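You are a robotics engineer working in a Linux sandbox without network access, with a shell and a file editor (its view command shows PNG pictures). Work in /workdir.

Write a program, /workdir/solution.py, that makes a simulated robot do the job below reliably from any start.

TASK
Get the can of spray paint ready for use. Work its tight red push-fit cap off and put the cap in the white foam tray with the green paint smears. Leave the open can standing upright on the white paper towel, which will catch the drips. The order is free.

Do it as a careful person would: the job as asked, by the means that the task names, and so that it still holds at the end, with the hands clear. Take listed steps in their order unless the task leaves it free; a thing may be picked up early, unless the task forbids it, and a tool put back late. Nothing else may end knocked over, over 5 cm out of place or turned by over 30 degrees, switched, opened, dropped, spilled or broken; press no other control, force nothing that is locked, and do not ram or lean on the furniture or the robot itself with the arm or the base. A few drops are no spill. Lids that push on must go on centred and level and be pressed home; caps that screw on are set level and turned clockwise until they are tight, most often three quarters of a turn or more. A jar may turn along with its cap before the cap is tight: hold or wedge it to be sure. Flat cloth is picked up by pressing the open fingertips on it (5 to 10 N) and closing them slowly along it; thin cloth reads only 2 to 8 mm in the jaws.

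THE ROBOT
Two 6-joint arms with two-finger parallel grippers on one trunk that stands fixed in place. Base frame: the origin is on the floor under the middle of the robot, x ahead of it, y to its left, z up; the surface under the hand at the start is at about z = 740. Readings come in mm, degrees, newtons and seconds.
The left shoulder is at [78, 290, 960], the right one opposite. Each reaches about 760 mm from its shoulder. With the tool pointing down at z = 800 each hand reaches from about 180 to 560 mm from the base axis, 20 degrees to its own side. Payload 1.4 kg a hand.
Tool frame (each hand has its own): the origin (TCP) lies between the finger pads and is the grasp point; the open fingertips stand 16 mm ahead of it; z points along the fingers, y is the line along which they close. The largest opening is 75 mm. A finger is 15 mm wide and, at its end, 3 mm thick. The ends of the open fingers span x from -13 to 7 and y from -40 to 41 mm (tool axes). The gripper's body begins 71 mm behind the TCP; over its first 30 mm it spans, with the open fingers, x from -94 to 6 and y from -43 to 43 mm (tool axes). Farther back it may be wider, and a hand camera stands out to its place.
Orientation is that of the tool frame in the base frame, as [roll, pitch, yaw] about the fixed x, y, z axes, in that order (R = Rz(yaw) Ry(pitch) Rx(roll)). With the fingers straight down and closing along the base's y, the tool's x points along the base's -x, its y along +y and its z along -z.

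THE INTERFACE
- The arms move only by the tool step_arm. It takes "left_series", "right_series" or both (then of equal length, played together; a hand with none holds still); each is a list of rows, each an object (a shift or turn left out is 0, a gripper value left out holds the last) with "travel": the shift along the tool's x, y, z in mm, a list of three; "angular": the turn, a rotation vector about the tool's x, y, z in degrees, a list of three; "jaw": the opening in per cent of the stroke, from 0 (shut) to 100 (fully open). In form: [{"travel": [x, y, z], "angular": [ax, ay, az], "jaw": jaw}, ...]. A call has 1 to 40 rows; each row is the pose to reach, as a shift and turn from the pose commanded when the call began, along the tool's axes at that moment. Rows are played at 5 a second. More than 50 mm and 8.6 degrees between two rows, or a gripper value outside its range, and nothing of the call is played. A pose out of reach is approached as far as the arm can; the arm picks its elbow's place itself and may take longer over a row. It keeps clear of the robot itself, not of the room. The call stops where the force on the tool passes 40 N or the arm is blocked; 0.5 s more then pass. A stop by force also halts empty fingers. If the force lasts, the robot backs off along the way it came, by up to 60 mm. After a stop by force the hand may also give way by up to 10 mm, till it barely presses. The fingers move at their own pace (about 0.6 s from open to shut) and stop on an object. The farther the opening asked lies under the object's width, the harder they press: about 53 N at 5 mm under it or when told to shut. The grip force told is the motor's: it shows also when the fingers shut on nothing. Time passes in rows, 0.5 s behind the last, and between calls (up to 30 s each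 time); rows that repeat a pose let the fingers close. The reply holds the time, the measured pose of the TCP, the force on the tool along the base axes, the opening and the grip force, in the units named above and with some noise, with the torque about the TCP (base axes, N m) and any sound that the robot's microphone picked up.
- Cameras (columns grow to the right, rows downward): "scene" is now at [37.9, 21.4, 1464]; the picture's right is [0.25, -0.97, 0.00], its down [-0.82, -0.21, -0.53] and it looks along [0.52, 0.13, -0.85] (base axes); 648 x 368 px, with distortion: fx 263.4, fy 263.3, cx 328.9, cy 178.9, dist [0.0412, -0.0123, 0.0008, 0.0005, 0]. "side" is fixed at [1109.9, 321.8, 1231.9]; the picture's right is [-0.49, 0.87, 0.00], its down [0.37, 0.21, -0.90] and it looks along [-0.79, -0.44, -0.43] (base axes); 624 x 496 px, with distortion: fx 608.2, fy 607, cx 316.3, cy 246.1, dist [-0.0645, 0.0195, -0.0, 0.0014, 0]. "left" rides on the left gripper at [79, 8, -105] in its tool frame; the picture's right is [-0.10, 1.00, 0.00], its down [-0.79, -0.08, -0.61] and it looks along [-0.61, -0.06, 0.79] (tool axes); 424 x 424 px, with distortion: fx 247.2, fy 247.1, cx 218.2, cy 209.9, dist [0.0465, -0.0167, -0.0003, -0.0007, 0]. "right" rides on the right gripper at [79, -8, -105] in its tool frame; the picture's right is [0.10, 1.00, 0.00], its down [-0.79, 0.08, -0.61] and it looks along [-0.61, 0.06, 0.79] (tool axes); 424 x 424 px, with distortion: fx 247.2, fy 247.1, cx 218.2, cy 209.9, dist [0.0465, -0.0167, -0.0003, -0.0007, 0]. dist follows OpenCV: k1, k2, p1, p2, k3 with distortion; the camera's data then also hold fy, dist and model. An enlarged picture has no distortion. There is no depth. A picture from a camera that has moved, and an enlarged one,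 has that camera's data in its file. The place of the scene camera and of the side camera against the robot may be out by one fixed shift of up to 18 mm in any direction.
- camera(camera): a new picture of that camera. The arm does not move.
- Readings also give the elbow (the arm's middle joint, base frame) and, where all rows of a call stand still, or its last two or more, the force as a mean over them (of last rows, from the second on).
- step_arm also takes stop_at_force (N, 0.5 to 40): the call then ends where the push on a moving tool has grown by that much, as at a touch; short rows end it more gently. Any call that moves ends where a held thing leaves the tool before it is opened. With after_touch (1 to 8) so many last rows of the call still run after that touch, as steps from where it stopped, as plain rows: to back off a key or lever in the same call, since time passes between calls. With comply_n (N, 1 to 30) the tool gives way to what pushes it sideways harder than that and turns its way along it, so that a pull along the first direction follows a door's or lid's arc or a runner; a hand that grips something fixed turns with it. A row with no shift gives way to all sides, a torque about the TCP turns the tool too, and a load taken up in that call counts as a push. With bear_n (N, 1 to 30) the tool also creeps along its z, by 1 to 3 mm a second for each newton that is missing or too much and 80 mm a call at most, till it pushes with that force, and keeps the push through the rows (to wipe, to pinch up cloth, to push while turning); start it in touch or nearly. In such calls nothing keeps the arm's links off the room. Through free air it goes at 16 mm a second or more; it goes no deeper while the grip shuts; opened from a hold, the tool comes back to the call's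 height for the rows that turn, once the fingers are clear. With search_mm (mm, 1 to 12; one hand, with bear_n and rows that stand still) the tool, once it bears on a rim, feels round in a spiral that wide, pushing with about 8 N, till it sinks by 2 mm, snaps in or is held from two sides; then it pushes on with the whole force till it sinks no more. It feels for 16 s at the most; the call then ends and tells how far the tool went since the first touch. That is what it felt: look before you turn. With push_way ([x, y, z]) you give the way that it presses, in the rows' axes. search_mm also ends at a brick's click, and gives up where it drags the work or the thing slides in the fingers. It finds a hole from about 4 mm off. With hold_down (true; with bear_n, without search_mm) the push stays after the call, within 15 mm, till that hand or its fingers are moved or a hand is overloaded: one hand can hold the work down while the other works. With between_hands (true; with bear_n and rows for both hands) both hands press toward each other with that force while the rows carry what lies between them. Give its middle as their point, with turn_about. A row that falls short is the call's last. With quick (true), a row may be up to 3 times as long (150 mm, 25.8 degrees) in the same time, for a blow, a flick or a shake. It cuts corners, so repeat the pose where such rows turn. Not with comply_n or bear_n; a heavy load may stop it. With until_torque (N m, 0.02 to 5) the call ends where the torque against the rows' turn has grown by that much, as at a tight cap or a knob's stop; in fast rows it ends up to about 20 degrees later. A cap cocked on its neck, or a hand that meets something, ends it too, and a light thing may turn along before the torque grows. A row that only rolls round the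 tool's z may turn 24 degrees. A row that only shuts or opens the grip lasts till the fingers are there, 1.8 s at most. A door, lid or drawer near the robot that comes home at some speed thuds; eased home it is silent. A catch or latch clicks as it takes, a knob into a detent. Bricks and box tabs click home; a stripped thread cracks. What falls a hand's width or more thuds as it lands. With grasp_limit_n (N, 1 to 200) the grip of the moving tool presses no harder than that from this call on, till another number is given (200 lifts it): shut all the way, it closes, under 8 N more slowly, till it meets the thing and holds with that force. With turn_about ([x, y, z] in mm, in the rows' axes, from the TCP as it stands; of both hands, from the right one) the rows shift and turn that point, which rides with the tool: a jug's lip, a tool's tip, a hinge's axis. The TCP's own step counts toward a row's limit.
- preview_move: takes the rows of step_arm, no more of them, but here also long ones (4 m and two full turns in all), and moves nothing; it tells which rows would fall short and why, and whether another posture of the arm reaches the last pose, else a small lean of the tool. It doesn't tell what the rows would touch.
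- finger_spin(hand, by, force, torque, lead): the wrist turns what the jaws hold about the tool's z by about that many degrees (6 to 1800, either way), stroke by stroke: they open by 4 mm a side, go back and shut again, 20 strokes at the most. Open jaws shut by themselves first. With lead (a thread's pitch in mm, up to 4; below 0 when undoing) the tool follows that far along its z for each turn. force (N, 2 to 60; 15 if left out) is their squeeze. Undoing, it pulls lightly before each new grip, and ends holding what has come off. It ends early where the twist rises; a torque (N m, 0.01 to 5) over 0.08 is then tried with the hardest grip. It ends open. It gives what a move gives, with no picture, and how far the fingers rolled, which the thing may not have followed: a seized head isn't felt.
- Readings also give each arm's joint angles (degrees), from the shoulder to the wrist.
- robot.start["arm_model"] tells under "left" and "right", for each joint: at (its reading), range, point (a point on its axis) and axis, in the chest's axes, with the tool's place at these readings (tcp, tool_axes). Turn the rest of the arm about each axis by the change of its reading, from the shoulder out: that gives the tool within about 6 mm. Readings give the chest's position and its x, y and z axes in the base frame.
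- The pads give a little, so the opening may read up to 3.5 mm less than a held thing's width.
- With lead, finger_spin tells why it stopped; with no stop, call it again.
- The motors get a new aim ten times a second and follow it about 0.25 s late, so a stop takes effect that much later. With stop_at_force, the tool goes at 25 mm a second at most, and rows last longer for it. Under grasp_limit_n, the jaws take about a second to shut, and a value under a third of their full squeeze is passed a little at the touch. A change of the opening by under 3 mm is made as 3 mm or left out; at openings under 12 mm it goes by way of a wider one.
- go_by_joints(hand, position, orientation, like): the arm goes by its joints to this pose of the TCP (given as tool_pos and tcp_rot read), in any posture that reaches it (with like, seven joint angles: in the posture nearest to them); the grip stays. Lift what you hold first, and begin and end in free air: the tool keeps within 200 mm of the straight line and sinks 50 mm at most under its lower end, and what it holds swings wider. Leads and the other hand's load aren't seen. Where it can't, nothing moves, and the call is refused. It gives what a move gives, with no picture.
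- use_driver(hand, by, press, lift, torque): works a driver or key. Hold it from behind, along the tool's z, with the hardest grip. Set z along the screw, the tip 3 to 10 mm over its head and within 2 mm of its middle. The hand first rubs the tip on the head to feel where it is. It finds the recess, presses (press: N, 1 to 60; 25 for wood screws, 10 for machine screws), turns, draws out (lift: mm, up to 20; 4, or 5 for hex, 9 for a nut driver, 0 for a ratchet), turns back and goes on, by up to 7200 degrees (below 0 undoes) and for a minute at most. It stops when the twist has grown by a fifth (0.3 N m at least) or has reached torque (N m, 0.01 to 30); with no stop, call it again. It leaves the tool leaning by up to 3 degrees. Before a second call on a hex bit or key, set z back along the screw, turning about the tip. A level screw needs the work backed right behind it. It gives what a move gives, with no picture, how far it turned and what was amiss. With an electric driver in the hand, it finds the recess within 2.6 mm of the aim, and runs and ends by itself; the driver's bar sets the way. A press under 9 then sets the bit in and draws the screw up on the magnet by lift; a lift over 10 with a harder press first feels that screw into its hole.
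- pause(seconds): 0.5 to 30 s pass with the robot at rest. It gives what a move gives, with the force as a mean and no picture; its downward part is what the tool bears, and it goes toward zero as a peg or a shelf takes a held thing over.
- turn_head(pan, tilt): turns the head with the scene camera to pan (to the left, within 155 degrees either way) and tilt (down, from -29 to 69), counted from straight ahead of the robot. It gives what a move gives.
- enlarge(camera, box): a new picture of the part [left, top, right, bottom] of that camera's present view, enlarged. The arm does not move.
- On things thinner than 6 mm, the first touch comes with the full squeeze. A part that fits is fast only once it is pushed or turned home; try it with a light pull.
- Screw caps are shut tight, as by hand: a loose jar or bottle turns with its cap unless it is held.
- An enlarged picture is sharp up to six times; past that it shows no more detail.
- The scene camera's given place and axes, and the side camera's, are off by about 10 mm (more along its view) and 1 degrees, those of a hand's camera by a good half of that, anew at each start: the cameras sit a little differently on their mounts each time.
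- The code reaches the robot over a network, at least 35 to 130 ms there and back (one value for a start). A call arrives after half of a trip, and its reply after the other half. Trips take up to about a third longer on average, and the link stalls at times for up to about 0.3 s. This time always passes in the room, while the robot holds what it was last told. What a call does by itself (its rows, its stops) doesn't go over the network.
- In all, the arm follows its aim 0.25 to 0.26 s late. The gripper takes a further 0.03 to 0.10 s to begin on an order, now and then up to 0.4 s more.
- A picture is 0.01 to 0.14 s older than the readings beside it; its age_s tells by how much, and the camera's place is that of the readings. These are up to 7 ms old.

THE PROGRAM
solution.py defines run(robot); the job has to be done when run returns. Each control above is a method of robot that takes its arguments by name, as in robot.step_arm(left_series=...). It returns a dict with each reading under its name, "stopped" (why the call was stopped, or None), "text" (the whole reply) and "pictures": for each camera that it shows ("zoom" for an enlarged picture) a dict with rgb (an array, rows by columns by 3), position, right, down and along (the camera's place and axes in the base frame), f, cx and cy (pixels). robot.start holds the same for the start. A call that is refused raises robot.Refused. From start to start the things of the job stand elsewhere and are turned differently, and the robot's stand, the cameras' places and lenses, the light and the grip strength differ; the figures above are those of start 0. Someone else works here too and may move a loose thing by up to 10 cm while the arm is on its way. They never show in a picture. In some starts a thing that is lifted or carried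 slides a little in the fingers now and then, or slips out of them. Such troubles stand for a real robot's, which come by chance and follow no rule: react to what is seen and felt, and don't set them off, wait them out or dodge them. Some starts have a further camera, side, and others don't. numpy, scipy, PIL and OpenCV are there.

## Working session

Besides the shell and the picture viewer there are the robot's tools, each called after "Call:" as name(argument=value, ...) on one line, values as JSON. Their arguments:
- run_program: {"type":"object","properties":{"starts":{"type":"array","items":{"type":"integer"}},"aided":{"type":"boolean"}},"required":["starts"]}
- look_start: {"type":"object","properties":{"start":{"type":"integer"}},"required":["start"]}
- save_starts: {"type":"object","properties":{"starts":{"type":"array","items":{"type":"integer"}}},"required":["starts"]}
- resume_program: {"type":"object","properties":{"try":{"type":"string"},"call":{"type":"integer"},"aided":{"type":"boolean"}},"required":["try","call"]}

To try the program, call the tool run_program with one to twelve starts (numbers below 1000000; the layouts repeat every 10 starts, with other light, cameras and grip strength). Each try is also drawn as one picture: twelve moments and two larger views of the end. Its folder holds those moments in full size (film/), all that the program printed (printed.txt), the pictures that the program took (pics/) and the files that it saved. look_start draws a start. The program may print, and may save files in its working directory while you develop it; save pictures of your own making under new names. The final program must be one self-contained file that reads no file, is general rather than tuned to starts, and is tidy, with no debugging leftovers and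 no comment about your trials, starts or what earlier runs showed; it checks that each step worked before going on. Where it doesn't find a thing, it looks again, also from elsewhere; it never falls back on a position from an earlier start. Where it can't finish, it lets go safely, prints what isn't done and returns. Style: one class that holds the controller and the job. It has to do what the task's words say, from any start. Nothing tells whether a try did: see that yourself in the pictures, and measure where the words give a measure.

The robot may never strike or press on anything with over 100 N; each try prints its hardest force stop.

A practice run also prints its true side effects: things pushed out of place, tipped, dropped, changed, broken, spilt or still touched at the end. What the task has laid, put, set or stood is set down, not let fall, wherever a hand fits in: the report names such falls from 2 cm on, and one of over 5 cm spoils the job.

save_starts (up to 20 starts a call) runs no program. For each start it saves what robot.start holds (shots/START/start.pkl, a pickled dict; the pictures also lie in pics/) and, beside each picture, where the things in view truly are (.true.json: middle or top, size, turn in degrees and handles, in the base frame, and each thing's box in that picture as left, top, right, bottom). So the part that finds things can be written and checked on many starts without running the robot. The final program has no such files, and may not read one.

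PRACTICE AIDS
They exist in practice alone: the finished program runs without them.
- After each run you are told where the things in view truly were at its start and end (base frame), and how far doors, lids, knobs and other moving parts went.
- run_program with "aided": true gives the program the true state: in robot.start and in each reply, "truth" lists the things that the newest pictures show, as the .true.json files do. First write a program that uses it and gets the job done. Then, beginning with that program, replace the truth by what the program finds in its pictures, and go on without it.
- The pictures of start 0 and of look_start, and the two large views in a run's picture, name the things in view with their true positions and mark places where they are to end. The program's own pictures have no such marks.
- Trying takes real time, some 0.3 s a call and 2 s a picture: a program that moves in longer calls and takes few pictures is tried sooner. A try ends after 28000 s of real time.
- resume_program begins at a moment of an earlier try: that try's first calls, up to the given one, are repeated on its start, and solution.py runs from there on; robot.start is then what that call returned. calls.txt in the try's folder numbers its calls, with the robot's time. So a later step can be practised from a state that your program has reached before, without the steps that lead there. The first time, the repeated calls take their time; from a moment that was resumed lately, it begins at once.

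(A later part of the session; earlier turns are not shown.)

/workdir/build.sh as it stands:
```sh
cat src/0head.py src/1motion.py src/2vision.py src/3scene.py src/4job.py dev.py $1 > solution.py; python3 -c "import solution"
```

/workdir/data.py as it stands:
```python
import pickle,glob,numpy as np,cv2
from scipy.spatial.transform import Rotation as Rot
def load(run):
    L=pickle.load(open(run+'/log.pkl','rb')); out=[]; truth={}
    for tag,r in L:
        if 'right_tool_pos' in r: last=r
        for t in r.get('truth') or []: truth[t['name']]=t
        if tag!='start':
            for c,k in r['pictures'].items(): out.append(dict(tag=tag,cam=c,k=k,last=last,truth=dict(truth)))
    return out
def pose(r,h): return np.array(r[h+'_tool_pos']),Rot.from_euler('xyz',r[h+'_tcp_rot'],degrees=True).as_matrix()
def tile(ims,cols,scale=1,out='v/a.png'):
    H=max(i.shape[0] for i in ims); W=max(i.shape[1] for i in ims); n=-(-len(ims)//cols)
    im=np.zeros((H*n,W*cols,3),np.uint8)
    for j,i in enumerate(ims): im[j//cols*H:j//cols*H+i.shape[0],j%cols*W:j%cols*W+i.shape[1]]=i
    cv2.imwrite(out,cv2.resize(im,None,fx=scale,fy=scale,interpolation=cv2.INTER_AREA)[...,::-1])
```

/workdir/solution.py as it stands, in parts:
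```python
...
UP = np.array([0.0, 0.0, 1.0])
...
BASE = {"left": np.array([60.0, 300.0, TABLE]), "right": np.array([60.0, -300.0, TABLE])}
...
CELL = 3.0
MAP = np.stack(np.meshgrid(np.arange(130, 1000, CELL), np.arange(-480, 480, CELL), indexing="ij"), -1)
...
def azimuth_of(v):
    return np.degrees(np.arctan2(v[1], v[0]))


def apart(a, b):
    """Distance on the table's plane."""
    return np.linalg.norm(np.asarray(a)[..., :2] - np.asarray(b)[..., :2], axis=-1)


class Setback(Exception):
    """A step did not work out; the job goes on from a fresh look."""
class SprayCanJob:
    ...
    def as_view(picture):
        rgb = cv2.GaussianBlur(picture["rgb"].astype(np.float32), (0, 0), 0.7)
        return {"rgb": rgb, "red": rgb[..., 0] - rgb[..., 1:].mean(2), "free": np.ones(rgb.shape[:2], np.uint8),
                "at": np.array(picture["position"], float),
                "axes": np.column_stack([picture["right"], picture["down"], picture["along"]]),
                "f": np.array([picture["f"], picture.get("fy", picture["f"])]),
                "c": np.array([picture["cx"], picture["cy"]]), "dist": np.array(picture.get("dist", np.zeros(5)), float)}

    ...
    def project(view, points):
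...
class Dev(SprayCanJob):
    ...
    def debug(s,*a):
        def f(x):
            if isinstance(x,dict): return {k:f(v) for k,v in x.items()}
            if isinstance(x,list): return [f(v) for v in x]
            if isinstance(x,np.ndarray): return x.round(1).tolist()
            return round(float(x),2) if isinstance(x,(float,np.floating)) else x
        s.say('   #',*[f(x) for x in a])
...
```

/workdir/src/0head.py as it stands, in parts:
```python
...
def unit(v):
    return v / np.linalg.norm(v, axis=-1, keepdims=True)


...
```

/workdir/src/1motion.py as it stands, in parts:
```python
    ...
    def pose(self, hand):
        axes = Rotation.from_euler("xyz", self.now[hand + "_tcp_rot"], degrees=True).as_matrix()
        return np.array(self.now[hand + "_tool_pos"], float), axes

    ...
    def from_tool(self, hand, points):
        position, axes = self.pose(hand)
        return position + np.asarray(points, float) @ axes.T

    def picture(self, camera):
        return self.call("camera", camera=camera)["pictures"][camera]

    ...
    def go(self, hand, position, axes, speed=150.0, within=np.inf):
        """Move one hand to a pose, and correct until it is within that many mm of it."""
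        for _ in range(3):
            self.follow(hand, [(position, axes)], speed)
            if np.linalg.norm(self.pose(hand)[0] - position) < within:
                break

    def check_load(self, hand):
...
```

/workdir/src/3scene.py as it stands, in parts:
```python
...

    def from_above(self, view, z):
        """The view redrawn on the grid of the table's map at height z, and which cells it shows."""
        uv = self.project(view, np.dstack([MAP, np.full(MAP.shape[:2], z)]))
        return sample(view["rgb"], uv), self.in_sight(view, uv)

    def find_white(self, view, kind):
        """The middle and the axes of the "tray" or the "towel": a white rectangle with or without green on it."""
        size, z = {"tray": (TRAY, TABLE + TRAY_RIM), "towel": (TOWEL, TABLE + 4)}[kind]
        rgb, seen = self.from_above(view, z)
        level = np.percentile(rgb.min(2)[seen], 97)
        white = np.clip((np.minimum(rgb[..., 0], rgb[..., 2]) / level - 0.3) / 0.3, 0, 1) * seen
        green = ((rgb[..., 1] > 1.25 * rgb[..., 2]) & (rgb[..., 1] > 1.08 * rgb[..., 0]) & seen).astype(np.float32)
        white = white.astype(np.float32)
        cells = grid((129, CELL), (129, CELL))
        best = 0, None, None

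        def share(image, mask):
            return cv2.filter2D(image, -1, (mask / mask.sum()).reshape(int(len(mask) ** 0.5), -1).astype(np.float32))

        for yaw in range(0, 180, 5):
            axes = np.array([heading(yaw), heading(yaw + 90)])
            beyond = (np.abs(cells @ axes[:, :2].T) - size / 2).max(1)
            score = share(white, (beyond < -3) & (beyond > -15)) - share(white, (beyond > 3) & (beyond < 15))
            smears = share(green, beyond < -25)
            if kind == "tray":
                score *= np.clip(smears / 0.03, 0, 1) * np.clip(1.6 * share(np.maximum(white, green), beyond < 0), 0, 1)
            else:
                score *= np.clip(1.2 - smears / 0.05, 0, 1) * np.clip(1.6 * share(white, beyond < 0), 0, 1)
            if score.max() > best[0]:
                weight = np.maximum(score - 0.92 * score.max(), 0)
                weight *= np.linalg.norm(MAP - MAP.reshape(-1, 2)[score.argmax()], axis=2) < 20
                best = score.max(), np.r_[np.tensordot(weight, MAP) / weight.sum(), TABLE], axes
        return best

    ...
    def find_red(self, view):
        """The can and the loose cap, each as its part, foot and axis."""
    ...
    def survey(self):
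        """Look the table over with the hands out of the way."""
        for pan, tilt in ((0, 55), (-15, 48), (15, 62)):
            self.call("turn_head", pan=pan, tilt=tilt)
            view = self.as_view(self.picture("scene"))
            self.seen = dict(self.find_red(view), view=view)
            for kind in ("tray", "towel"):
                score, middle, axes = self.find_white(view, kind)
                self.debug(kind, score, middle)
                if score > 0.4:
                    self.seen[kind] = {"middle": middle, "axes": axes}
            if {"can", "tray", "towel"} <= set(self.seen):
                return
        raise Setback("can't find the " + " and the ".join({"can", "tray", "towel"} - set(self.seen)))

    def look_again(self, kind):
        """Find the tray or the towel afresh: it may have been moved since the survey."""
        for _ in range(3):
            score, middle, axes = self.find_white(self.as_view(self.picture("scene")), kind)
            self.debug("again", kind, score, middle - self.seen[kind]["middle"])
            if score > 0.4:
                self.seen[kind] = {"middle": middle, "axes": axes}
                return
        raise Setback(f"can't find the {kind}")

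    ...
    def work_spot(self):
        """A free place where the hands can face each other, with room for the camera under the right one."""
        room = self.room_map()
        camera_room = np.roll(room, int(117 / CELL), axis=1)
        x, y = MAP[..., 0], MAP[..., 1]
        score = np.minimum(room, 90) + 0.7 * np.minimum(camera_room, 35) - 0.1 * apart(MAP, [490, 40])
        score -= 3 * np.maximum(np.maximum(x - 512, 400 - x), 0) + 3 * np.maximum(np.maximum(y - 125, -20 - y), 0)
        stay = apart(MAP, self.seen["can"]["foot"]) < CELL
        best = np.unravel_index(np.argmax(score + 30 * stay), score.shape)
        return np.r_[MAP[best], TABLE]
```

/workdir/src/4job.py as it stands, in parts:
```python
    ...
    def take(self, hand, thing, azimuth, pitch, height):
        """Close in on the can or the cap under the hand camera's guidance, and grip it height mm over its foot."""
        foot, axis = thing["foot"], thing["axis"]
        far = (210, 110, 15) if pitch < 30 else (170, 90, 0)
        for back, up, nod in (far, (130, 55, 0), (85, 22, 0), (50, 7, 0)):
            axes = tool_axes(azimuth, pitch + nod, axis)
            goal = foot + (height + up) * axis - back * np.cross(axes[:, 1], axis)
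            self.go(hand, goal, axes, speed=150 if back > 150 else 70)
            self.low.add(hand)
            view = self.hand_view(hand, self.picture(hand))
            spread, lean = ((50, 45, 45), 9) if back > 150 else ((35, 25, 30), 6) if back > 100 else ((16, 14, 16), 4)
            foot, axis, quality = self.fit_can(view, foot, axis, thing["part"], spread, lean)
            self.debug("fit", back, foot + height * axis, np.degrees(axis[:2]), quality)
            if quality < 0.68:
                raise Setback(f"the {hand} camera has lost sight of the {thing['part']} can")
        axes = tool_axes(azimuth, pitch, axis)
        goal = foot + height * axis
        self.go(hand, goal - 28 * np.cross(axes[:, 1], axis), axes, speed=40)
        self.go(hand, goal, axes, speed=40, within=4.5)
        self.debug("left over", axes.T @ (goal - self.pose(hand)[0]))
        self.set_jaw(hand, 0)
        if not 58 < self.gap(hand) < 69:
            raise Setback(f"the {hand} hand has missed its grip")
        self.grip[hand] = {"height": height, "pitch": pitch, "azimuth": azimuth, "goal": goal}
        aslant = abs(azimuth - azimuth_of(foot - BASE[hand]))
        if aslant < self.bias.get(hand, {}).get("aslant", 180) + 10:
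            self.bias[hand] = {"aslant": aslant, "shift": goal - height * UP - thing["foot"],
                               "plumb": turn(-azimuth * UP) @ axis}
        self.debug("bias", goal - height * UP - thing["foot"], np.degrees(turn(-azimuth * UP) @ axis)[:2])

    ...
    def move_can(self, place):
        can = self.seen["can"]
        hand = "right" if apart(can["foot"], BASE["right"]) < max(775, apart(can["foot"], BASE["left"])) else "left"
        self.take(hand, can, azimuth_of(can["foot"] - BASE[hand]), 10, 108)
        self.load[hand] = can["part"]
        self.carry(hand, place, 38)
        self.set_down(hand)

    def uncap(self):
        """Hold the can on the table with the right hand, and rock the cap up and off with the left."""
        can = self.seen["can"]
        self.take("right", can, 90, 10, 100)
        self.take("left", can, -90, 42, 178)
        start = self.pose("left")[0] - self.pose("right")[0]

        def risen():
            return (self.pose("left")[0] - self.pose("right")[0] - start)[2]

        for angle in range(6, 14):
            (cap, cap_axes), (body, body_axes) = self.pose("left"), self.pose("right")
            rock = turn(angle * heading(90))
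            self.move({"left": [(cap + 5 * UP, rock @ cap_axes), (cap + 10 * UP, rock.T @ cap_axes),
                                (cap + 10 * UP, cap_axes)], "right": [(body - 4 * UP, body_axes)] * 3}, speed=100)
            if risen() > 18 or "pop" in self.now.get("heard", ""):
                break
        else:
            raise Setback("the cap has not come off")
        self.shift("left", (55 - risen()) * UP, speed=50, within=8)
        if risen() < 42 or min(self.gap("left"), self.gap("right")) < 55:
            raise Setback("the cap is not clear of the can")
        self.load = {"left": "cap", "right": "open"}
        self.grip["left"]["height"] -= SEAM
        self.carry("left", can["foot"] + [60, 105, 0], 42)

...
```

```bash
cd /workdir && python3 - <<'E'
s=open('src/3scene.py').read()
s=s.replace('''    def from_above(self, view, z):''','''    def scene_view(self):
        """The scene camera's view, with the arms masked out."""
        view = self.as_view(self.picture("scene"))
        for hand in BASE:
            joints = np.vstack([BASE[hand] + 220 * UP, self.now[hand + "_elbow"],
                                self.from_tool(hand, [[-44, 0, -235], [-30, 0, -40]])])
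            for point in np.linspace(joints[:-1], joints[1:], 12).reshape(-1, 3):
                radius = 52 * view["f"][0] / max((point - view["at"]) @ view["axes"][:, 2], 150)
                cv2.circle(view["free"], np.rint(self.project(view, point)).astype(int).tolist(), int(radius), 0, -1)
        return view

    def from_above(self, view, z):''')
s=s.replace('''    def find_white(self, view, kind):
        """The middle and the axes of the "tray" or the "towel": a white rectangle with or without green on it."""''','''    def find_white(self, view, kind):
        """The score, middle and axes of the "tray" or the "towel": a white rectangle with or without green on it."""''')
s=s.replace('''        white = white.astype(np.float32)
''','''        white, seen = white.astype(np.float32), seen.astype(np.float32)
        near = apart(MAP, self.seen[kind]["middle"]) < 150 if kind in self.seen else 1
''')
s=s.replace('''            return cv2.filter2D(image, -1, (mask / mask.sum()).reshape(int(len(mask) ** 0.5), -1).astype(np.float32))
''','''            kernel = (mask / mask.sum()).reshape(int(len(mask) ** 0.5), -1).astype(np.float32)
            return cv2.filter2D(image, -1, kernel) / np.maximum(cv2.filter2D(seen, -1, kernel), 0.7)
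''')
s=s.replace('''            smears = share(green, beyond < -25)
''','''            score *= near
            smears = share(green, beyond < -25)
''')
s=s.replace('''            view = self.as_view(self.picture("scene"))
            self.seen = dict(self.find_red(view), view=view)
            for kind in ("tray", "towel"):
                score, middle, axes = self.find_white(view, kind)
                self.debug(kind, score, middle)
                if score > 0.4:
                    self.seen[kind] = {"middle": middle, "axes": axes}
            if {"can", "tray", "towel"} <= set(self.seen):
                return
        raise Setback("can't find the " + " and the ".join({"can", "tray", "towel"} - set(self.seen)))
''','''            view = self.scene_view()
            found = dict(self.find_red(view), view=view)
            for kind in ("tray", "towel"):
                score, middle, axes = self.find_white(view, kind)
                self.debug(kind, score, middle)
                if score > 0.4:
                    found[kind] = {"middle": middle, "axes": axes}
            self.seen = found
            if {"can", "tray", "towel"} <= set(found):
                return
        raise Setback("can't find the " + " and the ".join({"can", "tray", "towel"} - set(self.seen)))
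''')
s=s.replace('self.find_white(self.as_view(self.picture("scene")), kind)','self.find_white(self.scene_view(), kind)')
s=s.replace('''        camera_room = np.roll(room, int(117 / CELL), axis=1)
''','''        camera_room = np.minimum(*(np.roll(room, int(behind / CELL), axis=1) for behind in (115, 145)))
''')
s=s.replace("0.7 * np.minimum(camera_room, 35)","0.7 * np.minimum(camera_room, 45)")
open('src/3scene.py','w').write(s)

s=open('src/1motion.py').read()
s=s.replace('''            if np.linalg.norm(self.pose(hand)[0] - position) < within:
                break
''','''            miss = np.linalg.norm(self.pose(hand)[0] - position)
            if miss < within:
                break
        if miss > 40:
            raise Setback(f"the {hand} hand can't reach its place")
''')
open('src/1motion.py','w').write(s)

s=open('src/4job.py').read()
s=s.replace('''        far = (210, 110, 15) if pitch < 30 else (170, 90, 0)
        for back, up, nod in (far, (130, 55, 0), (85, 22, 0), (50, 7, 0)):''','''        far = (min(210, apart(foot, BASE[hand]) - 270), 110, 25 - pitch) if pitch < 30 else (170, 90, 0)
        for back, up, nod in (far, (130, 55, 0), (85, 25, 0), (50, 13, 0)):''')
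s=s.replace("self.go(hand, goal - 28 * np.cross(axes[:, 1], axis), axes, speed=40)","self.go(hand, goal - 28 * np.cross(axes[:, 1], axis) + 6 * axis, axes, speed=40)")
s=s.replace('''        hand = "right" if apart(can["foot"], BASE["right"]) < max(775, apart(can["foot"], BASE["left"])) else "left"
        self.take(hand, can, azimuth_of(can["foot"] - BASE[hand]), 10, 108)''','''        reach = {hand: max(apart(can["foot"], base), apart(place, base)) for hand, base in BASE.items()}
        hand = "right" if reach["right"] < max(755, reach["left"]) else "left"
        pitch = np.interp(apart(can["foot"], BASE[hand]), [440, 520, 700, 750], [24, 14, 14, 8])
        self.take(hand, can, azimuth_of(can["foot"] - BASE[hand]), pitch, 108)''')
s=s.replace('can, 90, 10, 100','can, 90, 14, 100').replace('can, -90, 42, 178','can, -90, 48, 178')
open('src/4job.py','w').write(s)
E
sh build.sh; cat > t1.py <<'E'
from data import *
import solution as S,time
J=S.SprayCanJob.__new__(S.SprayCanJob); ims=[]
for s in (15,21,13,19,10,18):
    for d in [d for d in load(f'runs/021_start{s}') if 'look_again' in d['tag']][:1]:
        J.now=d['last']; J.picture=lambda c:d['k']; J.seen={}
        v=J.scene_view(); t=time.time(); r=J.find_white(v,'towel'); print(s,r[0],r[1].round(),d['truth']['stained paper towel']['centre'],time.time()-t)
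        ims.append((d['k']['rgb']*(0.45+0.55*v['free'][...,None])+[60,0,0]*(1-v['free'][...,None])).astype(np.uint8))
tile(ims[:2],2,1)
E
python3 t1.py
```

```text
15 0.6678516 [ 684. -113.  740.] [659.0, -88.0, 742.0] 0.8624401092529297
21 0.7710795 [657. -88. 740.] [659.0, -88.0, 742.0] 0.8706116676330566
13 0.75144506 [674. -36. 740.] [659.0, -17.0, 742.0] 0.8745806217193604
19 0.7190199 [769. -67. 740.] [729.0, -88.0, 742.0] 0.8568620681762695
10 0.76387525 [ 748. -103.  740.] [729.0, -88.0, 742.0] 0.8468899726867676
18 0.7043383 [ 701. -134.  740.] [694.0, -123.0, 742.0] 0.8381905555725098
```

View /workdir/v/a.png

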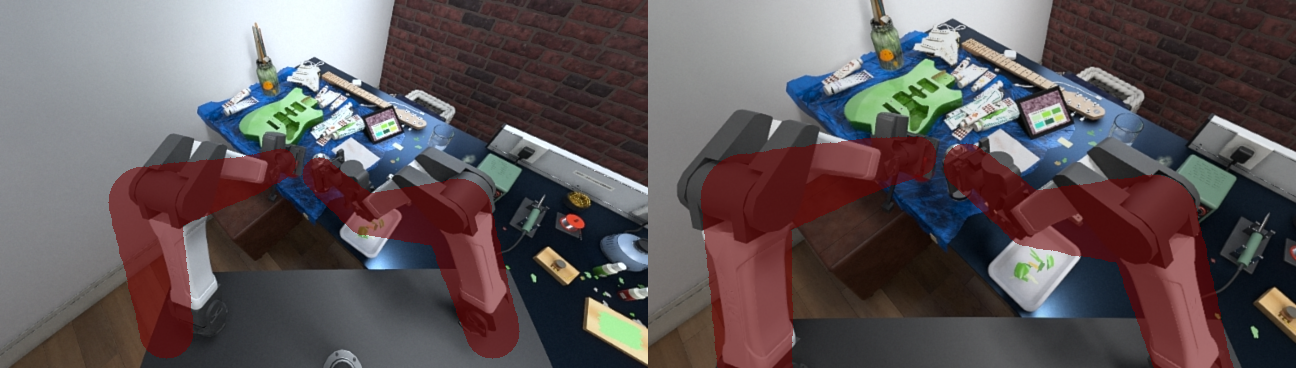

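```bash
cd /workdir && python3 - <<'E'
s=open('src/3scene.py').read()
s=s.replace('''            joints = np.vstack([BASE[hand] + 220 * UP, self.now[hand + "_elbow"],
                                self.from_tool(hand, [[-44, 0, -235], [-30, 0, -40]])])
''','''            elbow = np.array(self.now[hand + "_elbow"])
            wrist, palm = self.from_tool(hand, [[-44, 0, -235], [-30, 0, -40]])
            crook = elbow + 55 * unit(np.cross(wrist - elbow, np.cross(UP, wrist - BASE[hand])))
            joints = np.array([BASE[hand] + 220 * UP, elbow, crook, wrist, palm])
''')
open('src/3scene.py','w').write(s)
E
sh build.sh; python3 t1.py | cut -c1-60
```

```text
15 0.66806823 [ 684. -113.  740.] [659.0, -88.0, 742.0] 0.81
21 0.77117085 [657. -88. 740.] [659.0, -88.0, 742.0] 0.79893
13 0.7511653 [674. -36. 740.] [659.0, -17.0, 742.0] 0.818063
19 0.71758103 [769. -67. 740.] [729.0, -88.0, 742.0] 0.82452
10 0.76388514 [ 748. -103.  740.] [729.0, -88.0, 742.0] 0.82
18 0.70524853 [ 701. -134.  740.] [694.0, -123.0, 742.0] 0.8
```

Call:
run_program(starts=[22,23,24,25,26,27,28,29,30,31], aided=true)

```text
start 22: the program ran to its end; ended at 161 s after 96 calls; force stops 0; side effects: none; picture: runs/023_start22/film.png
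truly, at the start (base frame, mm): spray can middle [516.0, 10.0, 830.0], turned -175.0 degrees; white foam tray middle [342.0, -161.0, 751.0], turned 42.0 degrees; stained paper towel middle [659.0, -88.0, 742.0], its own corners [[685.0, 15.0, 741.0], [554.0, -101.0, 741.0], [634.0, -191.0, 741.0], [764.0, -75.0, 741.0]], 100% lying open; lid middle [516.0, 10.0, 913.0], turned -175.0 degrees; mint spare pickup middle [440.0, -242.0, 749.0], turned -141.0 degrees; black spare pickup middle [423.0, -330.0, 749.0], turned -159.0 degrees; cream spare pickup middle [514.0, -239.0, 749.0], turned -118.0 degrees; soldering iron lead middle [302.0, -465.0, 748.0]; coil tester middle [560.0, -376.0, 758.0], turned -135.0 degrees; temperature dial middle [450.0, -492.0, 777.0], turned to 135.0 degrees (shut 0.0, open 270.0); tester power button middle [552.0, -421.0, 776.0], slid to -0.0 (shut 0.0, open 2.0); soldering station power button middle [417.0, -534.0, 804.0], slid to -0.0 (shut 0.0, open 2.0)
truly, at the end (base frame, mm): spray can middle [676.0, -82.0, 830.0], turned 119.0 degrees; white foam tray middle [339.0, -158.0, 751.0], turned 41.0 degrees; stained paper towel middle [658.0, -88.0, 741.0], its own corners [[685.0, 14.0, 741.0], [553.0, -100.0, 743.0], [632.0, -191.0, 741.0], [764.0, -77.0, 741.0]], 100% lying open; soldering station power button middle [417.0, -534.0, 804.0], slid to -0.0 (shut 0.0, open 2.0); soldering iron lead middle [302.0, -465.0, 748.0]; temperature dial middle [450.0, -492.0, 777.0], turned to 135.0 degrees (shut 0.0, open 270.0); black spare pickup middle [423.0, -330.0, 749.0], turned -159.0 degrees; soldering iron middle [354.0, -651.0, 778.0], turned -135.0 degrees; soldering station middle [484.0, -554.0, 789.0], turned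 -135.0 degrees; potentiometer in its wooden jig middle [198.0, -650.0, 755.0], turned -149.0 degrees; mint spare pickup middle [440.0, -242.0, 749.0], turned -141.0 degrees; tester power button middle [552.0, -421.0, 776.0], slid to -0.0 (shut 0.0, open 2.0); lid middle [339.0, -159.0, 770.0], turned -139.0 degrees; soldering iron stand middle [359.0, -656.0, 768.0], turned -135.0 degrees; coil tester middle [560.0, -376.0, 758.0], turned -135.0 degrees; cream spare pickup middle [514.0, -239.0, 749.0], turned -118.0 degrees
truly, parts that move: temperature dial turns from 0 (shut) to 270 (open) degrees: 135 at the start, 135 to 135 on the way, 135 at the end; tester power button slides from 0 (shut) to 2 (open) mm: -0 at the start, -0 to -0 on the way, -0 at the end; soldering station power button slides from 0 (shut) to 2 (open) mm: -0 at the start, -0 to -0 on the way, -0 at the end

start 23: the program ran to its end; ended at 185 s after 100 calls; force stops 0; side effects: none; picture: runs/023_start23/film.png
truly, at the start (base frame, mm): spray can middle [501.0, 233.0, 830.0], turned 48.0 degrees; white foam tray middle [330.0, -3.0, 751.0], turned -122.0 degrees; stained paper towel middle [659.0, -17.0, 742.0], its own corners [[685.0, 85.0, 741.0], [554.0, -31.0, 741.0], [633.0, -120.0, 741.0], [764.0, -5.0, 741.0]], 100% lying open; black spare pickup middle [423.0, -259.0, 749.0], turned -159.0 degrees; temperature dial middle [450.0, -421.0, 777.0], turned to 135.0 degrees (shut 0.0, open 270.0); soldering station power button middle [417.0, -463.0, 804.0], slid to -0.0 (shut 0.0, open 2.0); mint spare pickup middle [440.0, -171.0, 749.0], turned -141.0 degrees; soldering iron lead middle [302.0, -395.0, 748.0]; tester power button middle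 [552.0, -350.0, 776.0], slid to -0.0 (shut 0.0, open 2.0); coil tester middle [560.0, -305.0, 758.0], turned -135.0 degrees; cream spare pickup middle [514.0, -168.0, 749.0], turned -118.0 degrees; soldering station middle [484.0, -484.0, 789.0], turned -135.0 degrees; 9 V cell middle [608.0, -354.0, 773.0], turned -135.0 degrees; lid middle [501.0, 233.0, 913.0], turned 48.0 degrees; soldering iron middle [354.0, -581.0, 778.0], turned -135.0 degrees; soldering iron stand middle [359.0, -585.0, 768.0], turned -135.0 degrees
truly, at the end (base frame, mm): spray can middle [503.0, 130.0, 830.0], turned 38.0 degrees; white foam tray middle [330.0, -3.0, 751.0], turned -122.0 degrees; stained paper towel middle [659.0, -17.0, 742.0], its own corners [[685.0, 85.0, 741.0], [554.0, -31.0, 741.0], [633.0, -120.0, 741.0], [764.0, -5.0, 741.0]], 100% lying open; soldering station power button middle [417.0, -463.0, 804.0], slid to -0.0 (shut 0.0, open 2.0); soldering iron lead middle [302.0, -395.0, 748.0]; soldering iron middle [354.0, -581.0, 778.0], turned -135.0 degrees; temperature dial middle [450.0, -421.0, 777.0], turned to 135.0 degrees (shut 0.0, open 270.0); soldering station middle [484.0, -484.0, 789.0], turned -135.0 degrees; potentiometer in its wooden jig middle [198.0, -580.0, 755.0], turned -149.0 degrees; soldering iron stand middle [359.0, -585.0, 768.0], turned -135.0 degrees; black spare pickup middle [423.0, -259.0, 749.0], turned -159.0 degrees; tester power button middle [552.0, -350.0, 776.0], slid to -0.0 (shut 0.0, open 2.0); lid middle [503.0, 130.0, 913.0], turned 38.0 degrees; reel of solder middle [314.0, -686.0, 760.0], turned -124.0 degrees; green paint dropper bottle middle [180.0, -697.0, 774.0], turned -110.0 degrees; solder reel stand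 middle [329.0, -697.0, 761.0], turned -124.0 degrees
truly, parts that move: temperature dial turns from 0 (shut) to 270 (open) degrees: 135 at the start, 135 to 135 on the way, 135 at the end; soldering station power button slides from 0 (shut) to 2 (open) mm: -0 at the start, -0 to -0 on the way, -0 at the end; tester power button slides from 0 (shut) to 2 (open) mm: -0 at the start, -0 to -0 on the way, -0 at the end
not done

start 24: the program ran to its end; ended at 159 s after 96 calls; force stops 0; side effects: none; picture: runs/023_start24/film.png
truly, at the start (base frame, mm): spray can middle [600.0, 28.0, 830.0], turned 40.0 degrees; white foam tray middle [313.0, -161.0, 751.0], turned -144.0 degrees; stained paper towel middle [694.0, -123.0, 742.0], its own corners [[721.0, -21.0, 741.0], [589.0, -137.0, 741.0], [669.0, -226.0, 741.0], [800.0, -111.0, 741.0]], 100% lying open; mint spare pickup middle [475.0, -277.0, 749.0], turned -141.0 degrees; lid middle [600.0, 28.0, 913.0], turned 40.0 degrees; black spare pickup middle [459.0, -365.0, 749.0], turned -159.0 degrees; cream spare pickup middle [549.0, -274.0, 749.0], turned -118.0 degrees
truly, at the end (base frame, mm): spray can middle [703.0, -122.0, 830.0], turned -29.0 degrees; white foam tray middle [313.0, -164.0, 751.0], turned -145.0 degrees; stained paper towel middle [695.0, -123.0, 741.0], its own corners [[721.0, -20.0, 741.0], [590.0, -136.0, 744.0], [670.0, -226.0, 741.0], [801.0, -110.0, 741.0]], 100% lying open; soldering iron lead middle [338.0, -501.0, 748.0]; soldering station power button middle [452.0, -569.0, 804.0], slid to -0.0 (shut 0.0, open 2.0); temperature dial middle [485.0, -528.0, 777.0], turned to 135.0 degrees (shut 0.0, open 270.0); black spare pickup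 middle [459.0, -365.0, 749.0], turned -159.0 degrees; soldering iron middle [390.0, -687.0, 778.0], turned -135.0 degrees; lid middle [316.0, -164.0, 770.0], turned 75.0 degrees; soldering station middle [519.0, -590.0, 789.0], turned -135.0 degrees; potentiometer in its wooden jig middle [233.0, -686.0, 755.0], turned -149.0 degrees; mint spare pickup middle [475.0, -277.0, 749.0], turned -141.0 degrees; soldering iron stand middle [394.0, -691.0, 768.0], turned -135.0 degrees; tester power button middle [588.0, -456.0, 776.0], slid to -0.0 (shut 0.0, open 2.0); coil tester middle [595.0, -411.0, 758.0], turned -135.0 degrees; cream spare pickup middle [549.0, -274.0, 749.0], turned -118.0 degrees
truly, parts that move: soldering station power button slides from 0 (shut) to 2 (open) mm: -0 at the start, -0 to -0 on the way, -0 at the end; temperature dial turns from 0 (shut) to 270 (open) degrees: 135 at the start, 135 to 135 on the way, 135 at the end; tester power button slides from 0 (shut) to 2 (open) mm: -0 at the start, -0 to -0 on the way, -0 at the end

start 25: the program ran to its end; ended at 158 s after 96 calls; force stops 0; side effects: none; picture: runs/023_start25/film.png
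truly, at the start (base frame, mm): spray can middle [600.0, 175.0, 830.0], turned -92.0 degrees; white foam tray middle [330.0, -116.0, 751.0], turned 141.0 degrees; stained paper towel middle [659.0, -88.0, 742.0], its own corners [[685.0, 14.0, 741.0], [554.0, -101.0, 741.0], [633.0, -191.0, 741.0], [764.0, -75.0, 741.0]], 100% lying open; black spare pickup middle [423.0, -330.0, 749.0], turned -159.0 degrees; mint spare pickup middle [440.0, -242.0, 749.0], turned -141.0 degrees; cream spare pickup middle [514.0, -239.0, 749.0], turned -118.0 degrees; coil tester middle [560.0, -376.0, 758.0], turned -135.0 degrees; tester power button middle [552.0, -421.0, 776.0], slid to -0.0 (shut 0.0, open 2.0); temperature dial middle [450.0, -492.0, 777.0], turned to 135.0 degrees (shut 0.0, open 270.0); soldering iron lead middle [302.0, -465.0, 748.0]; soldering station middle [484.0, -554.0, 789.0], turned -135.0 degrees; lid middle [600.0, 175.0, 913.0], turned -92.0 degrees; rinsing glass middle [693.0, -438.0, 786.0], turned -135.0 degrees; tablet middle [798.0, -220.0, 780.0], turned -154.0 degrees; potentiometer in its wooden jig middle [198.0, -651.0, 755.0], turned -149.0 degrees; folded tablet cover middle [797.0, -221.0, 764.0], turned -154.0 degrees
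truly, at the end (base frame, mm): spray can middle [668.0, -82.0, 830.0], turned -169.0 degrees; white foam tray middle [332.0, -120.0, 751.0], turned 141.0 degrees; stained paper towel middle [658.0, -88.0, 741.0], its own corners [[684.0, 15.0, 741.0], [553.0, -101.0, 744.0], [633.0, -191.0, 741.0], [764.0, -75.0, 741.0]], 100% lying open; soldering station power button middle [417.0, -534.0, 804.0], slid to -0.0 (shut 0.0, open 2.0); soldering iron lead middle [302.0, -465.0, 748.0]; temperature dial middle [450.0, -492.0, 777.0], turned to 135.0 degrees (shut 0.0, open 270.0); soldering iron middle [354.0, -651.0, 778.0], turned -135.0 degrees; black spare pickup middle [423.0, -330.0, 749.0], turned -159.0 degrees; soldering station middle [484.0, -554.0, 789.0], turned -135.0 degrees; potentiometer in its wooden jig middle [198.0, -651.0, 755.0], turned -149.0 degrees; soldering iron stand middle [359.0, -656.0, 768.0], turned -135.0 degrees; mint spare pickup middle [440.0, -242.0, 749.0], turned -141.0 degrees; tester power button middle [552.0, -421.0, 776.0], slid to -0.0 (shut 0.0, open 2.0); coil tester middle [560.0, -376.0, 758.0], turned -135.0 degrees; lid middle [332.0, -118.0, 770.0], turned -63.0 degrees; cream spare pickup middle [514.0, -239.0, 749.0], turned -118.0 degrees
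truly, parts that move: tester power button slides from 0 (shut) to 2 (open) mm: -0 at the start, -0 to -0 on the way, -0 at the end; temperature dial turns from 0 (shut) to 270 (open) degrees: 135 at the start, 135 to 135 on the way, 135 at the end; soldering station power button slides from 0 (shut) to 2 (open) mm: -0 at the start, -0 to -0 on the way, -0 at the end

start 26: the program ran to its end; ended at 137 s after 83 calls; force stops 0; side effects: spray can tipped; spray can/cap on the floor; picture: runs/023_start26/film.png
truly, at the start (base frame, mm): spray can middle [434.0, 119.0, 830.0], turned -129.0 degrees; white foam tray middle [307.0, -102.0, 751.0], turned -100.0 degrees; stained paper towel middle [659.0, -88.0, 742.0], its own corners [[685.0, 14.0, 741.0], [554.0, -101.0, 741.0], [633.0, -191.0, 741.0], [764.0, -75.0, 741.0]], 100% lying open; black spare pickup middle [423.0, -330.0, 749.0], turned -159.0 degrees; mint spare pickup middle [440.0, -242.0, 749.0], turned -141.0 degrees; cream spare pickup middle [514.0, -239.0, 749.0], turned -118.0 degrees; coil tester middle [560.0, -376.0, 758.0], turned -135.0 degrees; lid middle [434.0, 119.0, 913.0], turned -129.0 degrees; tester power button middle [552.0, -421.0, 776.0], slid to -0.0 (shut 0.0, open 2.0); temperature dial middle [450.0, -492.0, 777.0], turned to 135.0 degrees (shut 0.0, open 270.0); soldering iron lead middle [302.0, -465.0, 748.0]; soldering station power button middle [417.0, -534.0, 804.0], slid to -0.0 (shut 0.0, open 2.0); 9 V cell middle [608.0, -424.0, 773.0], turned -135.0 degrees; soldering station middle [484.0, -554.0, 789.0], turned -135.0 degrees; rinsing glass middle [693.0, -438.0, 786.0], turned -135.0 degrees; soldering iron middle [354.0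, -651.0, 778.0], turned -135.0 degrees
truly, at the end (base frame, mm): spray can middle [461.0, 13.0, 773.0], turned -153.0 degrees; white foam tray middle [311.0, -102.0, 751.0], turned -100.0 degrees; stained paper towel middle [659.0, -88.0, 742.0], its own corners [[685.0, 14.0, 741.0], [554.0, -101.0, 741.0], [633.0, -191.0, 741.0], [764.0, -75.0, 741.0]], 100% lying open; soldering station power button middle [417.0, -534.0, 804.0], slid to -0.0 (shut 0.0, open 2.0); soldering iron lead middle [302.0, -465.0, 748.0]; temperature dial middle [450.0, -492.0, 777.0], turned to 135.0 degrees (shut 0.0, open 270.0); soldering iron middle [354.0, -651.0, 778.0], turned -135.0 degrees; black spare pickup middle [423.0, -330.0, 749.0], turned -159.0 degrees; soldering station middle [484.0, -554.0, 789.0], turned -135.0 degrees; potentiometer in its wooden jig middle [198.0, -651.0, 755.0], turned -149.0 degrees; soldering iron stand middle [359.0, -656.0, 768.0], turned -135.0 degrees; tester power button middle [552.0, -421.0, 776.0], slid to -0.0 (shut 0.0, open 2.0); mint spare pickup middle [440.0, -242.0, 749.0], turned -141.0 degrees; coil tester middle [560.0, -376.0, 758.0], turned -135.0 degrees; cream spare pickup middle [514.0, -239.0, 749.0], turned -118.0 degrees; 9 V cell middle [608.0, -424.0, 773.0], turned -135.0 degrees
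truly, parts that move: tester power button slides from 0 (shut) to 2 (open) mm: -0 at the start, -0 to -0 on the way, -0 at the end; temperature dial turns from 0 (shut) to 270 (open) degrees: 135 at the start, 135 to 135 on the way, 135 at the end; soldering station power button slides from 0 (shut) to 2 (open) mm: -0 at the start, -0 to -0 on the way, -0 at the end
not done

start 27: the program ran to its end; ended at 157 s after 97 calls; force stops 0; side effects: none; picture: runs/023_start27/film.png
truly, at the start (base frame, mm): spray can middle [564.0, 149.0, 830.0], turned -93.0 degrees; white foam tray middle [387.0, -60.0, 751.0], turned 52.0 degrees; stained paper towel middle [765.0, -52.0, 742.0], its own corners [[791.0, 50.0, 741.0], [660.0, -66.0, 741.0], [740.0, -156.0, 741.0], [870.0, -40.0, 741.0]], 100% lying open; soldering iron lead middle [408.0, -430.0, 748.0]; black spare pickup middle [529.0, -294.0, 749.0], turned -159.0 degrees; mint spare pickup middle [546.0, -206.0, 749.0], turned -141.0 degrees; temperature dial middle [556.0, -457.0, 777.0], turned to 135.0 degrees (shut 0.0, open 270.0); soldering station power button middle [523.0, -499.0, 804.0], slid to -0.0 (shut 0.0, open 2.0); cream spare pickup middle [620.0, -204.0, 749.0], turned -118.0 degrees; coil tester middle [666.0, -341.0, 758.0], turned -135.0 degrees; tester power button middle [658.0, -385.0, 776.0], slid to -0.0 (shut 0.0, open 2.0); lid middle [564.0, 149.0, 913.0], turned -93.0 degrees; soldering station middle [590.0, -519.0, 789.0], turned -135.0 degrees; soldering iron middle [460.0, -616.0, 778.0], turned -135.0 degrees; 9 V cell middle [714.0, -389.0, 773.0], turned -135.0 degrees; soldering iron stand middle [465.0, -620.0, 768.0], turned -135.0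 degrees
truly, at the end (base frame, mm): spray can middle [760.0, -56.0, 830.0], turned -163.0 degrees; white foam tray middle [385.0, -60.0, 751.0], turned 52.0 degrees; stained paper towel middle [765.0, -51.0, 742.0], its own corners [[788.0, 51.0, 743.0], [661.0, -68.0, 748.0], [742.0, -155.0, 741.0], [869.0, -36.0, 741.0]], 100% lying open; soldering iron lead middle [408.0, -430.0, 748.0]; potentiometer in its wooden jig middle [304.0, -615.0, 755.0], turned -149.0 degrees; soldering station power button middle [523.0, -499.0, 804.0], slid to -0.0 (shut 0.0, open 2.0); soldering iron middle [460.0, -616.0, 778.0], turned -135.0 degrees; temperature dial middle [556.0, -457.0, 777.0], turned to 135.0 degrees (shut 0.0, open 270.0); bottle cap middle [286.0, -732.0, 803.0], turned -110.0 degrees; soldering iron stand middle [465.0, -620.0, 768.0], turned -135.0 degrees; black spare pickup middle [529.0, -294.0, 749.0], turned -159.0 degrees; green paint dropper bottle middle [286.0, -732.0, 774.0], turned -110.0 degrees; soldering station middle [590.0, -519.0, 789.0], turned -135.0 degrees; paint sample board middle [141.0, -686.0, 746.0], turned -126.0 degrees; red paint dropper bottle middle [223.0, -760.0, 774.0], turned -175.0 degrees; reel of solder middle [420.0, -722.0, 760.0], turned -124.0 degrees
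truly, parts that move: temperature dial turns from 0 (shut) to 270 (open) degrees: 135 at the start, 135 to 135 on the way, 135 at the end; soldering station power button slides from 0 (shut) to 2 (open) mm: -0 at the start, -0 to -0 on the way, -0 at the end; tester power button slides from 0 (shut) to 2 (open) mm: -0 at the start, -0 to -0 on the way, -0 at the end

start 28: the program ran to its end; ended at 158 s after 95 calls; force stops 0; side effects: none; picture: runs/023_start28/film.png
truly, at the start (base frame, mm): spray can middle [607.0, 23.0, 830.0], turned -113.0 degrees; white foam tray middle [344.0, -102.0, 751.0], turned 55.0 degrees; stained paper towel middle [694.0, -123.0, 742.0], its own corners [[721.0, -21.0, 741.0], [589.0, -137.0, 741.0], [669.0, -226.0, 741.0], [800.0, -110.0, 741.0]], 100% lying open; mint spare pickup middle [476.0, -277.0, 749.0], turned -141.0 degrees; lid middle [607.0, 23.0, 913.0], turned -113.0 degrees; black spare pickup middle [459.0, -365.0, 749.0], turned -159.0 degrees; cream spare pickup middle [549.0, -274.0, 749.0], turned -118.0 degrees
truly, at the end (base frame, mm): spray can middle [686.0, -123.0, 830.0], turned -179.0 degrees; white foam tray middle [349.0, -109.0, 751.0], turned 56.0 degrees; stained paper towel middle [694.0, -123.0, 741.0], its own corners [[720.0, -20.0, 741.0], [588.0, -136.0, 746.0], [668.0, -226.0, 741.0], [799.0, -111.0, 741.0]], 100% lying open; soldering iron lead middle [338.0, -501.0, 748.0]; soldering station power button middle [452.0, -569.0, 804.0], slid to -0.0 (shut 0.0, open 2.0); black spare pickup middle [459.0, -365.0, 749.0], turned -159.0 degrees; temperature dial middle [485.0, -527.0, 777.0], turned to 135.0 degrees (shut 0.0, open 270.0); soldering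 iron middle [390.0, -687.0, 778.0], turned -135.0 degrees; mint spare pickup middle [476.0, -277.0, 749.0], turned -141.0 degrees; soldering station middle [519.0, -590.0, 789.0], turned -135.0 degrees; potentiometer in its wooden jig middle [233.0, -686.0, 755.0], turned -149.0 degrees; tester power button middle [588.0, -456.0, 776.0], slid to -0.0 (shut 0.0, open 2.0); soldering iron stand middle [394.0, -691.0, 768.0], turned -135.0 degrees; coil tester middle [595.0, -411.0, 758.0], turned -135.0 degrees; lid middle [342.0, -103.0, 770.0], turned -72.0 degrees; cream spare pickup middle [549.0, -274.0, 749.0], turned -118.0 degrees
truly, parts that move: soldering station power button slides from 0 (shut) to 2 (open) mm: -0 at the start, -0 to -0 on the way, -0 at the end; temperature dial turns from 0 (shut) to 270 (open) degrees: 135 at the start, 135 to 135 on the way, 135 at the end; tester power button slides from 0 (shut) to 2 (open) mm: -0 at the start, -0 to -0 on the way, -0 at the end

start 29: the program ran to its end; ended at 206 s after 123 calls; force stops 0; side effects: none; picture: runs/023_start29/film.png
truly, at the start (base frame, mm): spray can middle [664.0, 80.0, 830.0], turned 83.0 degrees; white foam tray middle [367.0, -161.0, 751.0], turned 38.0 degrees; stained paper towel middle [729.0, -88.0, 742.0], its own corners [[756.0, 14.0, 741.0], [625.0, -101.0, 741.0], [704.0, -191.0, 741.0], [835.0, -75.0, 741.0]], 100% lying open; mint spare pickup middle [511.0, -242.0, 749.0], turned -141.0 degrees; black spare pickup middle [494.0, -330.0, 749.0], turned -159.0 degrees
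truly, at the end (base frame, mm): spray can middle [397.0, -163.0, 884.0], turned 32.0 degrees; white foam tray middle [370.0, -158.0, 751.0], turned 38.0 degrees; stained paper towel middle [776.0, -101.0, 746.0], its own corners [[803.0, 0.0, 741.0], [684.0, -121.0, 750.0], [742.0, -200.0, 741.0], [879.0, -91.0, 741.0]], 88% lying open; soldering iron lead middle [373.0, -465.0, 748.0]; soldering station power button middle [487.0, -534.0, 804.0], slid to -0.0 (shut 0.0, open 2.0); soldering iron middle [425.0, -651.0, 778.0], turned -135.0 degrees; temperature dial middle [520.0, -492.0, 777.0], turned to 135.0 degrees (shut 0.0, open 270.0); potentiometer in its wooden jig middle [269.0, -651.0, 755.0], turned -149.0 degrees; black spare pickup middle [494.0, -330.0, 749.0], turned -159.0 degrees; soldering station middle [554.0, -554.0, 789.0], turned -135.0 degrees; lid middle [380.0, -156.0, 770.0], turned 118.0 degrees; soldering iron stand middle [430.0, -656.0, 768.0], turned -135.0 degrees; bottle cap middle [251.0, -767.0, 803.0], turned -110.0 degrees; mint spare pickup middle [511.0, -242.0, 749.0], turned -141.0 degrees; tester power button middle [623.0, -421.0, 776.0], slid to -0.0 (shut 0.0, open 2.0); green paint dropper bottle middle [251.0, -767.0, 774.0], turned -110.0 degrees
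truly, parts that move: soldering station power button slides from 0 (shut) to 2 (open) mm: -0 at the start, -0 to -0 on the way, -0 at the end; temperature dial turns from 0 (shut) to 270 (open) degrees: 135 at the start, 135 to 135 on the way, 135 at the end; tester power button slides from 0 (shut) to 2 (open) mm: -0 at the start, -0 to -0 on the way, -0 at the end

start 30: the program ran to its end; ended at 155 s after 95 calls; force stops 0; side effects: none; picture: runs/023_start30/film.png
truly, at the start (base frame, mm): spray can middle [713.0, 68.0, 830.0], turned 30.0 degrees; white foam tray middle [387.0, -101.0, 751.0], turned -127.0 degrees; stained paper towel middle [729.0, -88.0, 742.0], its own corners [[756.0, 15.0, 741.0], [625.0, -101.0, 741.0], [704.0, -191.0, 741.0], [835.0, -75.0, 741.0]], 100% lying open; mint spare pickup middle [511.0, -242.0, 749.0], turned -141.0 degrees; black spare pickup middle [494.0, -330.0, 749.0], turned -159.0 degrees; lid middle [713.0, 68.0, 913.0], turned 30.0 degrees
truly, at the end (base frame, mm): spray can middle [736.0, -82.0, 830.0], turned -29.0 degrees; white foam tray middle [390.0, -107.0, 751.0], turned -128.0 degrees; stained paper towel middle [729.0, -88.0, 741.0], its own corners [[755.0, 15.0, 741.0], [624.0, -101.0, 744.0], [703.0, -191.0, 741.0], [835.0, -75.0, 741.0]], 100% lying open; soldering iron lead middle [373.0, -465.0, 748.0]; soldering station power button middle [487.0, -534.0, 804.0], slid to -0.0 (shut 0.0, open 2.0); soldering iron middle [425.0, -651.0, 778.0], turned -135.0 degrees; temperature dial middle [521.0, -492.0, 777.0], turned to 135.0 degrees (shut 0.0, open 270.0); potentiometer in its wooden jig middle [269.0, -650.0, 755.0], turned -149.0 degrees; black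 spare pickup middle [494.0, -330.0, 749.0], turned -159.0 degrees; soldering station middle [554.0, -554.0, 789.0], turned -135.0 degrees; soldering iron stand middle [430.0, -656.0, 768.0], turned -135.0 degrees; mint spare pickup middle [511.0, -242.0, 749.0], turned -141.0 degrees; bottle cap middle [251.0, -767.0, 803.0], turned -110.0 degrees; lid middle [391.0, -102.0, 770.0], turned 79.0 degrees; tester power button middle [623.0, -421.0, 776.0], slid to -0.0 (shut 0.0, open 2.0); green paint dropper bottle middle [251.0, -767.0, 774.0], turned -110.0 degrees
truly, parts that move: soldering station power button slides from 0 (shut) to 2 (open) mm: -0 at the start, -0 to -0 on the way, -0 at the end; temperature dial turns from 0 (shut) to 270 (open) degrees: 135 at the start, 135 to 135 on the way, 135 at the end; tester power button slides from 0 (shut) to 2 (open) mm: -0 at the start, -0 to -0 on the way, -0 at the end

start 31: the program ran to its end; ended at 154 s after 95 calls; force stops 0; side effects: none; picture: runs/023_start31/film.png
truly, at the start (base frame, mm): spray can middle [553.0, 120.0, 830.0], turned 101.0 degrees; white foam tray middle [305.0, -135.0, 751.0], turned 135.0 degrees; stained paper towel middle [659.0, -88.0, 742.0], its own corners [[685.0, 14.0, 741.0], [554.0, -101.0, 741.0], [633.0, -191.0, 741.0], [764.0, -75.0, 741.0]], 100% lying open; black spare pickup middle [423.0, -330.0, 749.0], turned -159.0 degrees; mint spare pickup middle [440.0, -242.0, 749.0], turned -141.0 degrees; cream spare pickup middle [514.0, -239.0, 749.0], turned -118.0 degrees; coil tester middle [560.0, -376.0, 758.0], turned -135.0 degrees; tester power button middle [552.0, -421.0, 776.0], slid to -0.0 (shut 0.0, open 2.0);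 temperature dial middle [450.0, -492.0, 777.0], turned to 135.0 degrees (shut 0.0, open 270.0); soldering iron lead middle [302.0, -465.0, 748.0]; soldering station power button middle [417.0, -534.0, 804.0], slid to -0.0 (shut 0.0, open 2.0); 9 V cell middle [608.0, -424.0, 773.0], turned -135.0 degrees; soldering station middle [484.0, -554.0, 789.0], turned -135.0 degrees; lid middle [553.0, 120.0, 913.0], turned 101.0 degrees; rinsing glass middle [693.0, -438.0, 786.0], turned -135.0 degrees; soldering iron middle [354.0, -651.0, 778.0], turned -135.0 degrees
truly, at the end (base frame, mm): spray can middle [650.0, -96.0, 830.0], turned 33.0 degrees; white foam tray middle [308.0, -141.0, 751.0], turned 135.0 degrees; stained paper towel middle [658.0, -86.0, 742.0], its own corners [[689.0, 14.0, 747.0], [553.0, -93.0, 748.0], [626.0, -187.0, 742.0], [764.0, -80.0, 741.0]], 100% lying open; soldering station power button middle [417.0, -534.0, 804.0], slid to -0.0 (shut 0.0, open 2.0); soldering iron lead middle [302.0, -465.0, 748.0]; temperature dial middle [450.0, -492.0, 777.0], turned to 135.0 degrees (shut 0.0, open 270.0); black spare pickup middle [423.0, -330.0, 749.0], turned -159.0 degrees; soldering iron middle [354.0, -651.0, 778.0], turned -135.0 degrees; soldering station middle [484.0, -554.0, 789.0], turned -135.0 degrees; potentiometer in its wooden jig middle [198.0, -651.0, 755.0], turned -149.0 degrees; mint spare pickup middle [440.0, -242.0, 749.0], turned -141.0 degrees; soldering iron stand middle [359.0, -656.0, 768.0], turned -135.0 degrees; tester power button middle [552.0, -421.0, 776.0], slid to -0.0 (shut 0.0, open 2.0); lid middle [315.0, -138.0, 770.0], turned 131.0 degrees; coil tester middle [560.0, -376.0, 758.0], turned -135.0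 degrees; cream spare pickup middle [514.0, -239.0, 749.0], turned -118.0 degrees
truly, parts that move: tester power button slides from 0 (shut) to 2 (open) mm: -0 at the start, -0 to -0 on the way, -0 at the end; temperature dial turns from 0 (shut) to 270 (open) degrees: 135 at the start, 135 to 135 on the way, 135 at the end; soldering station power button slides from 0 (shut) to 2 (open) mm: -0 at the start, -0 to -0 on the way, -0 at the end
```

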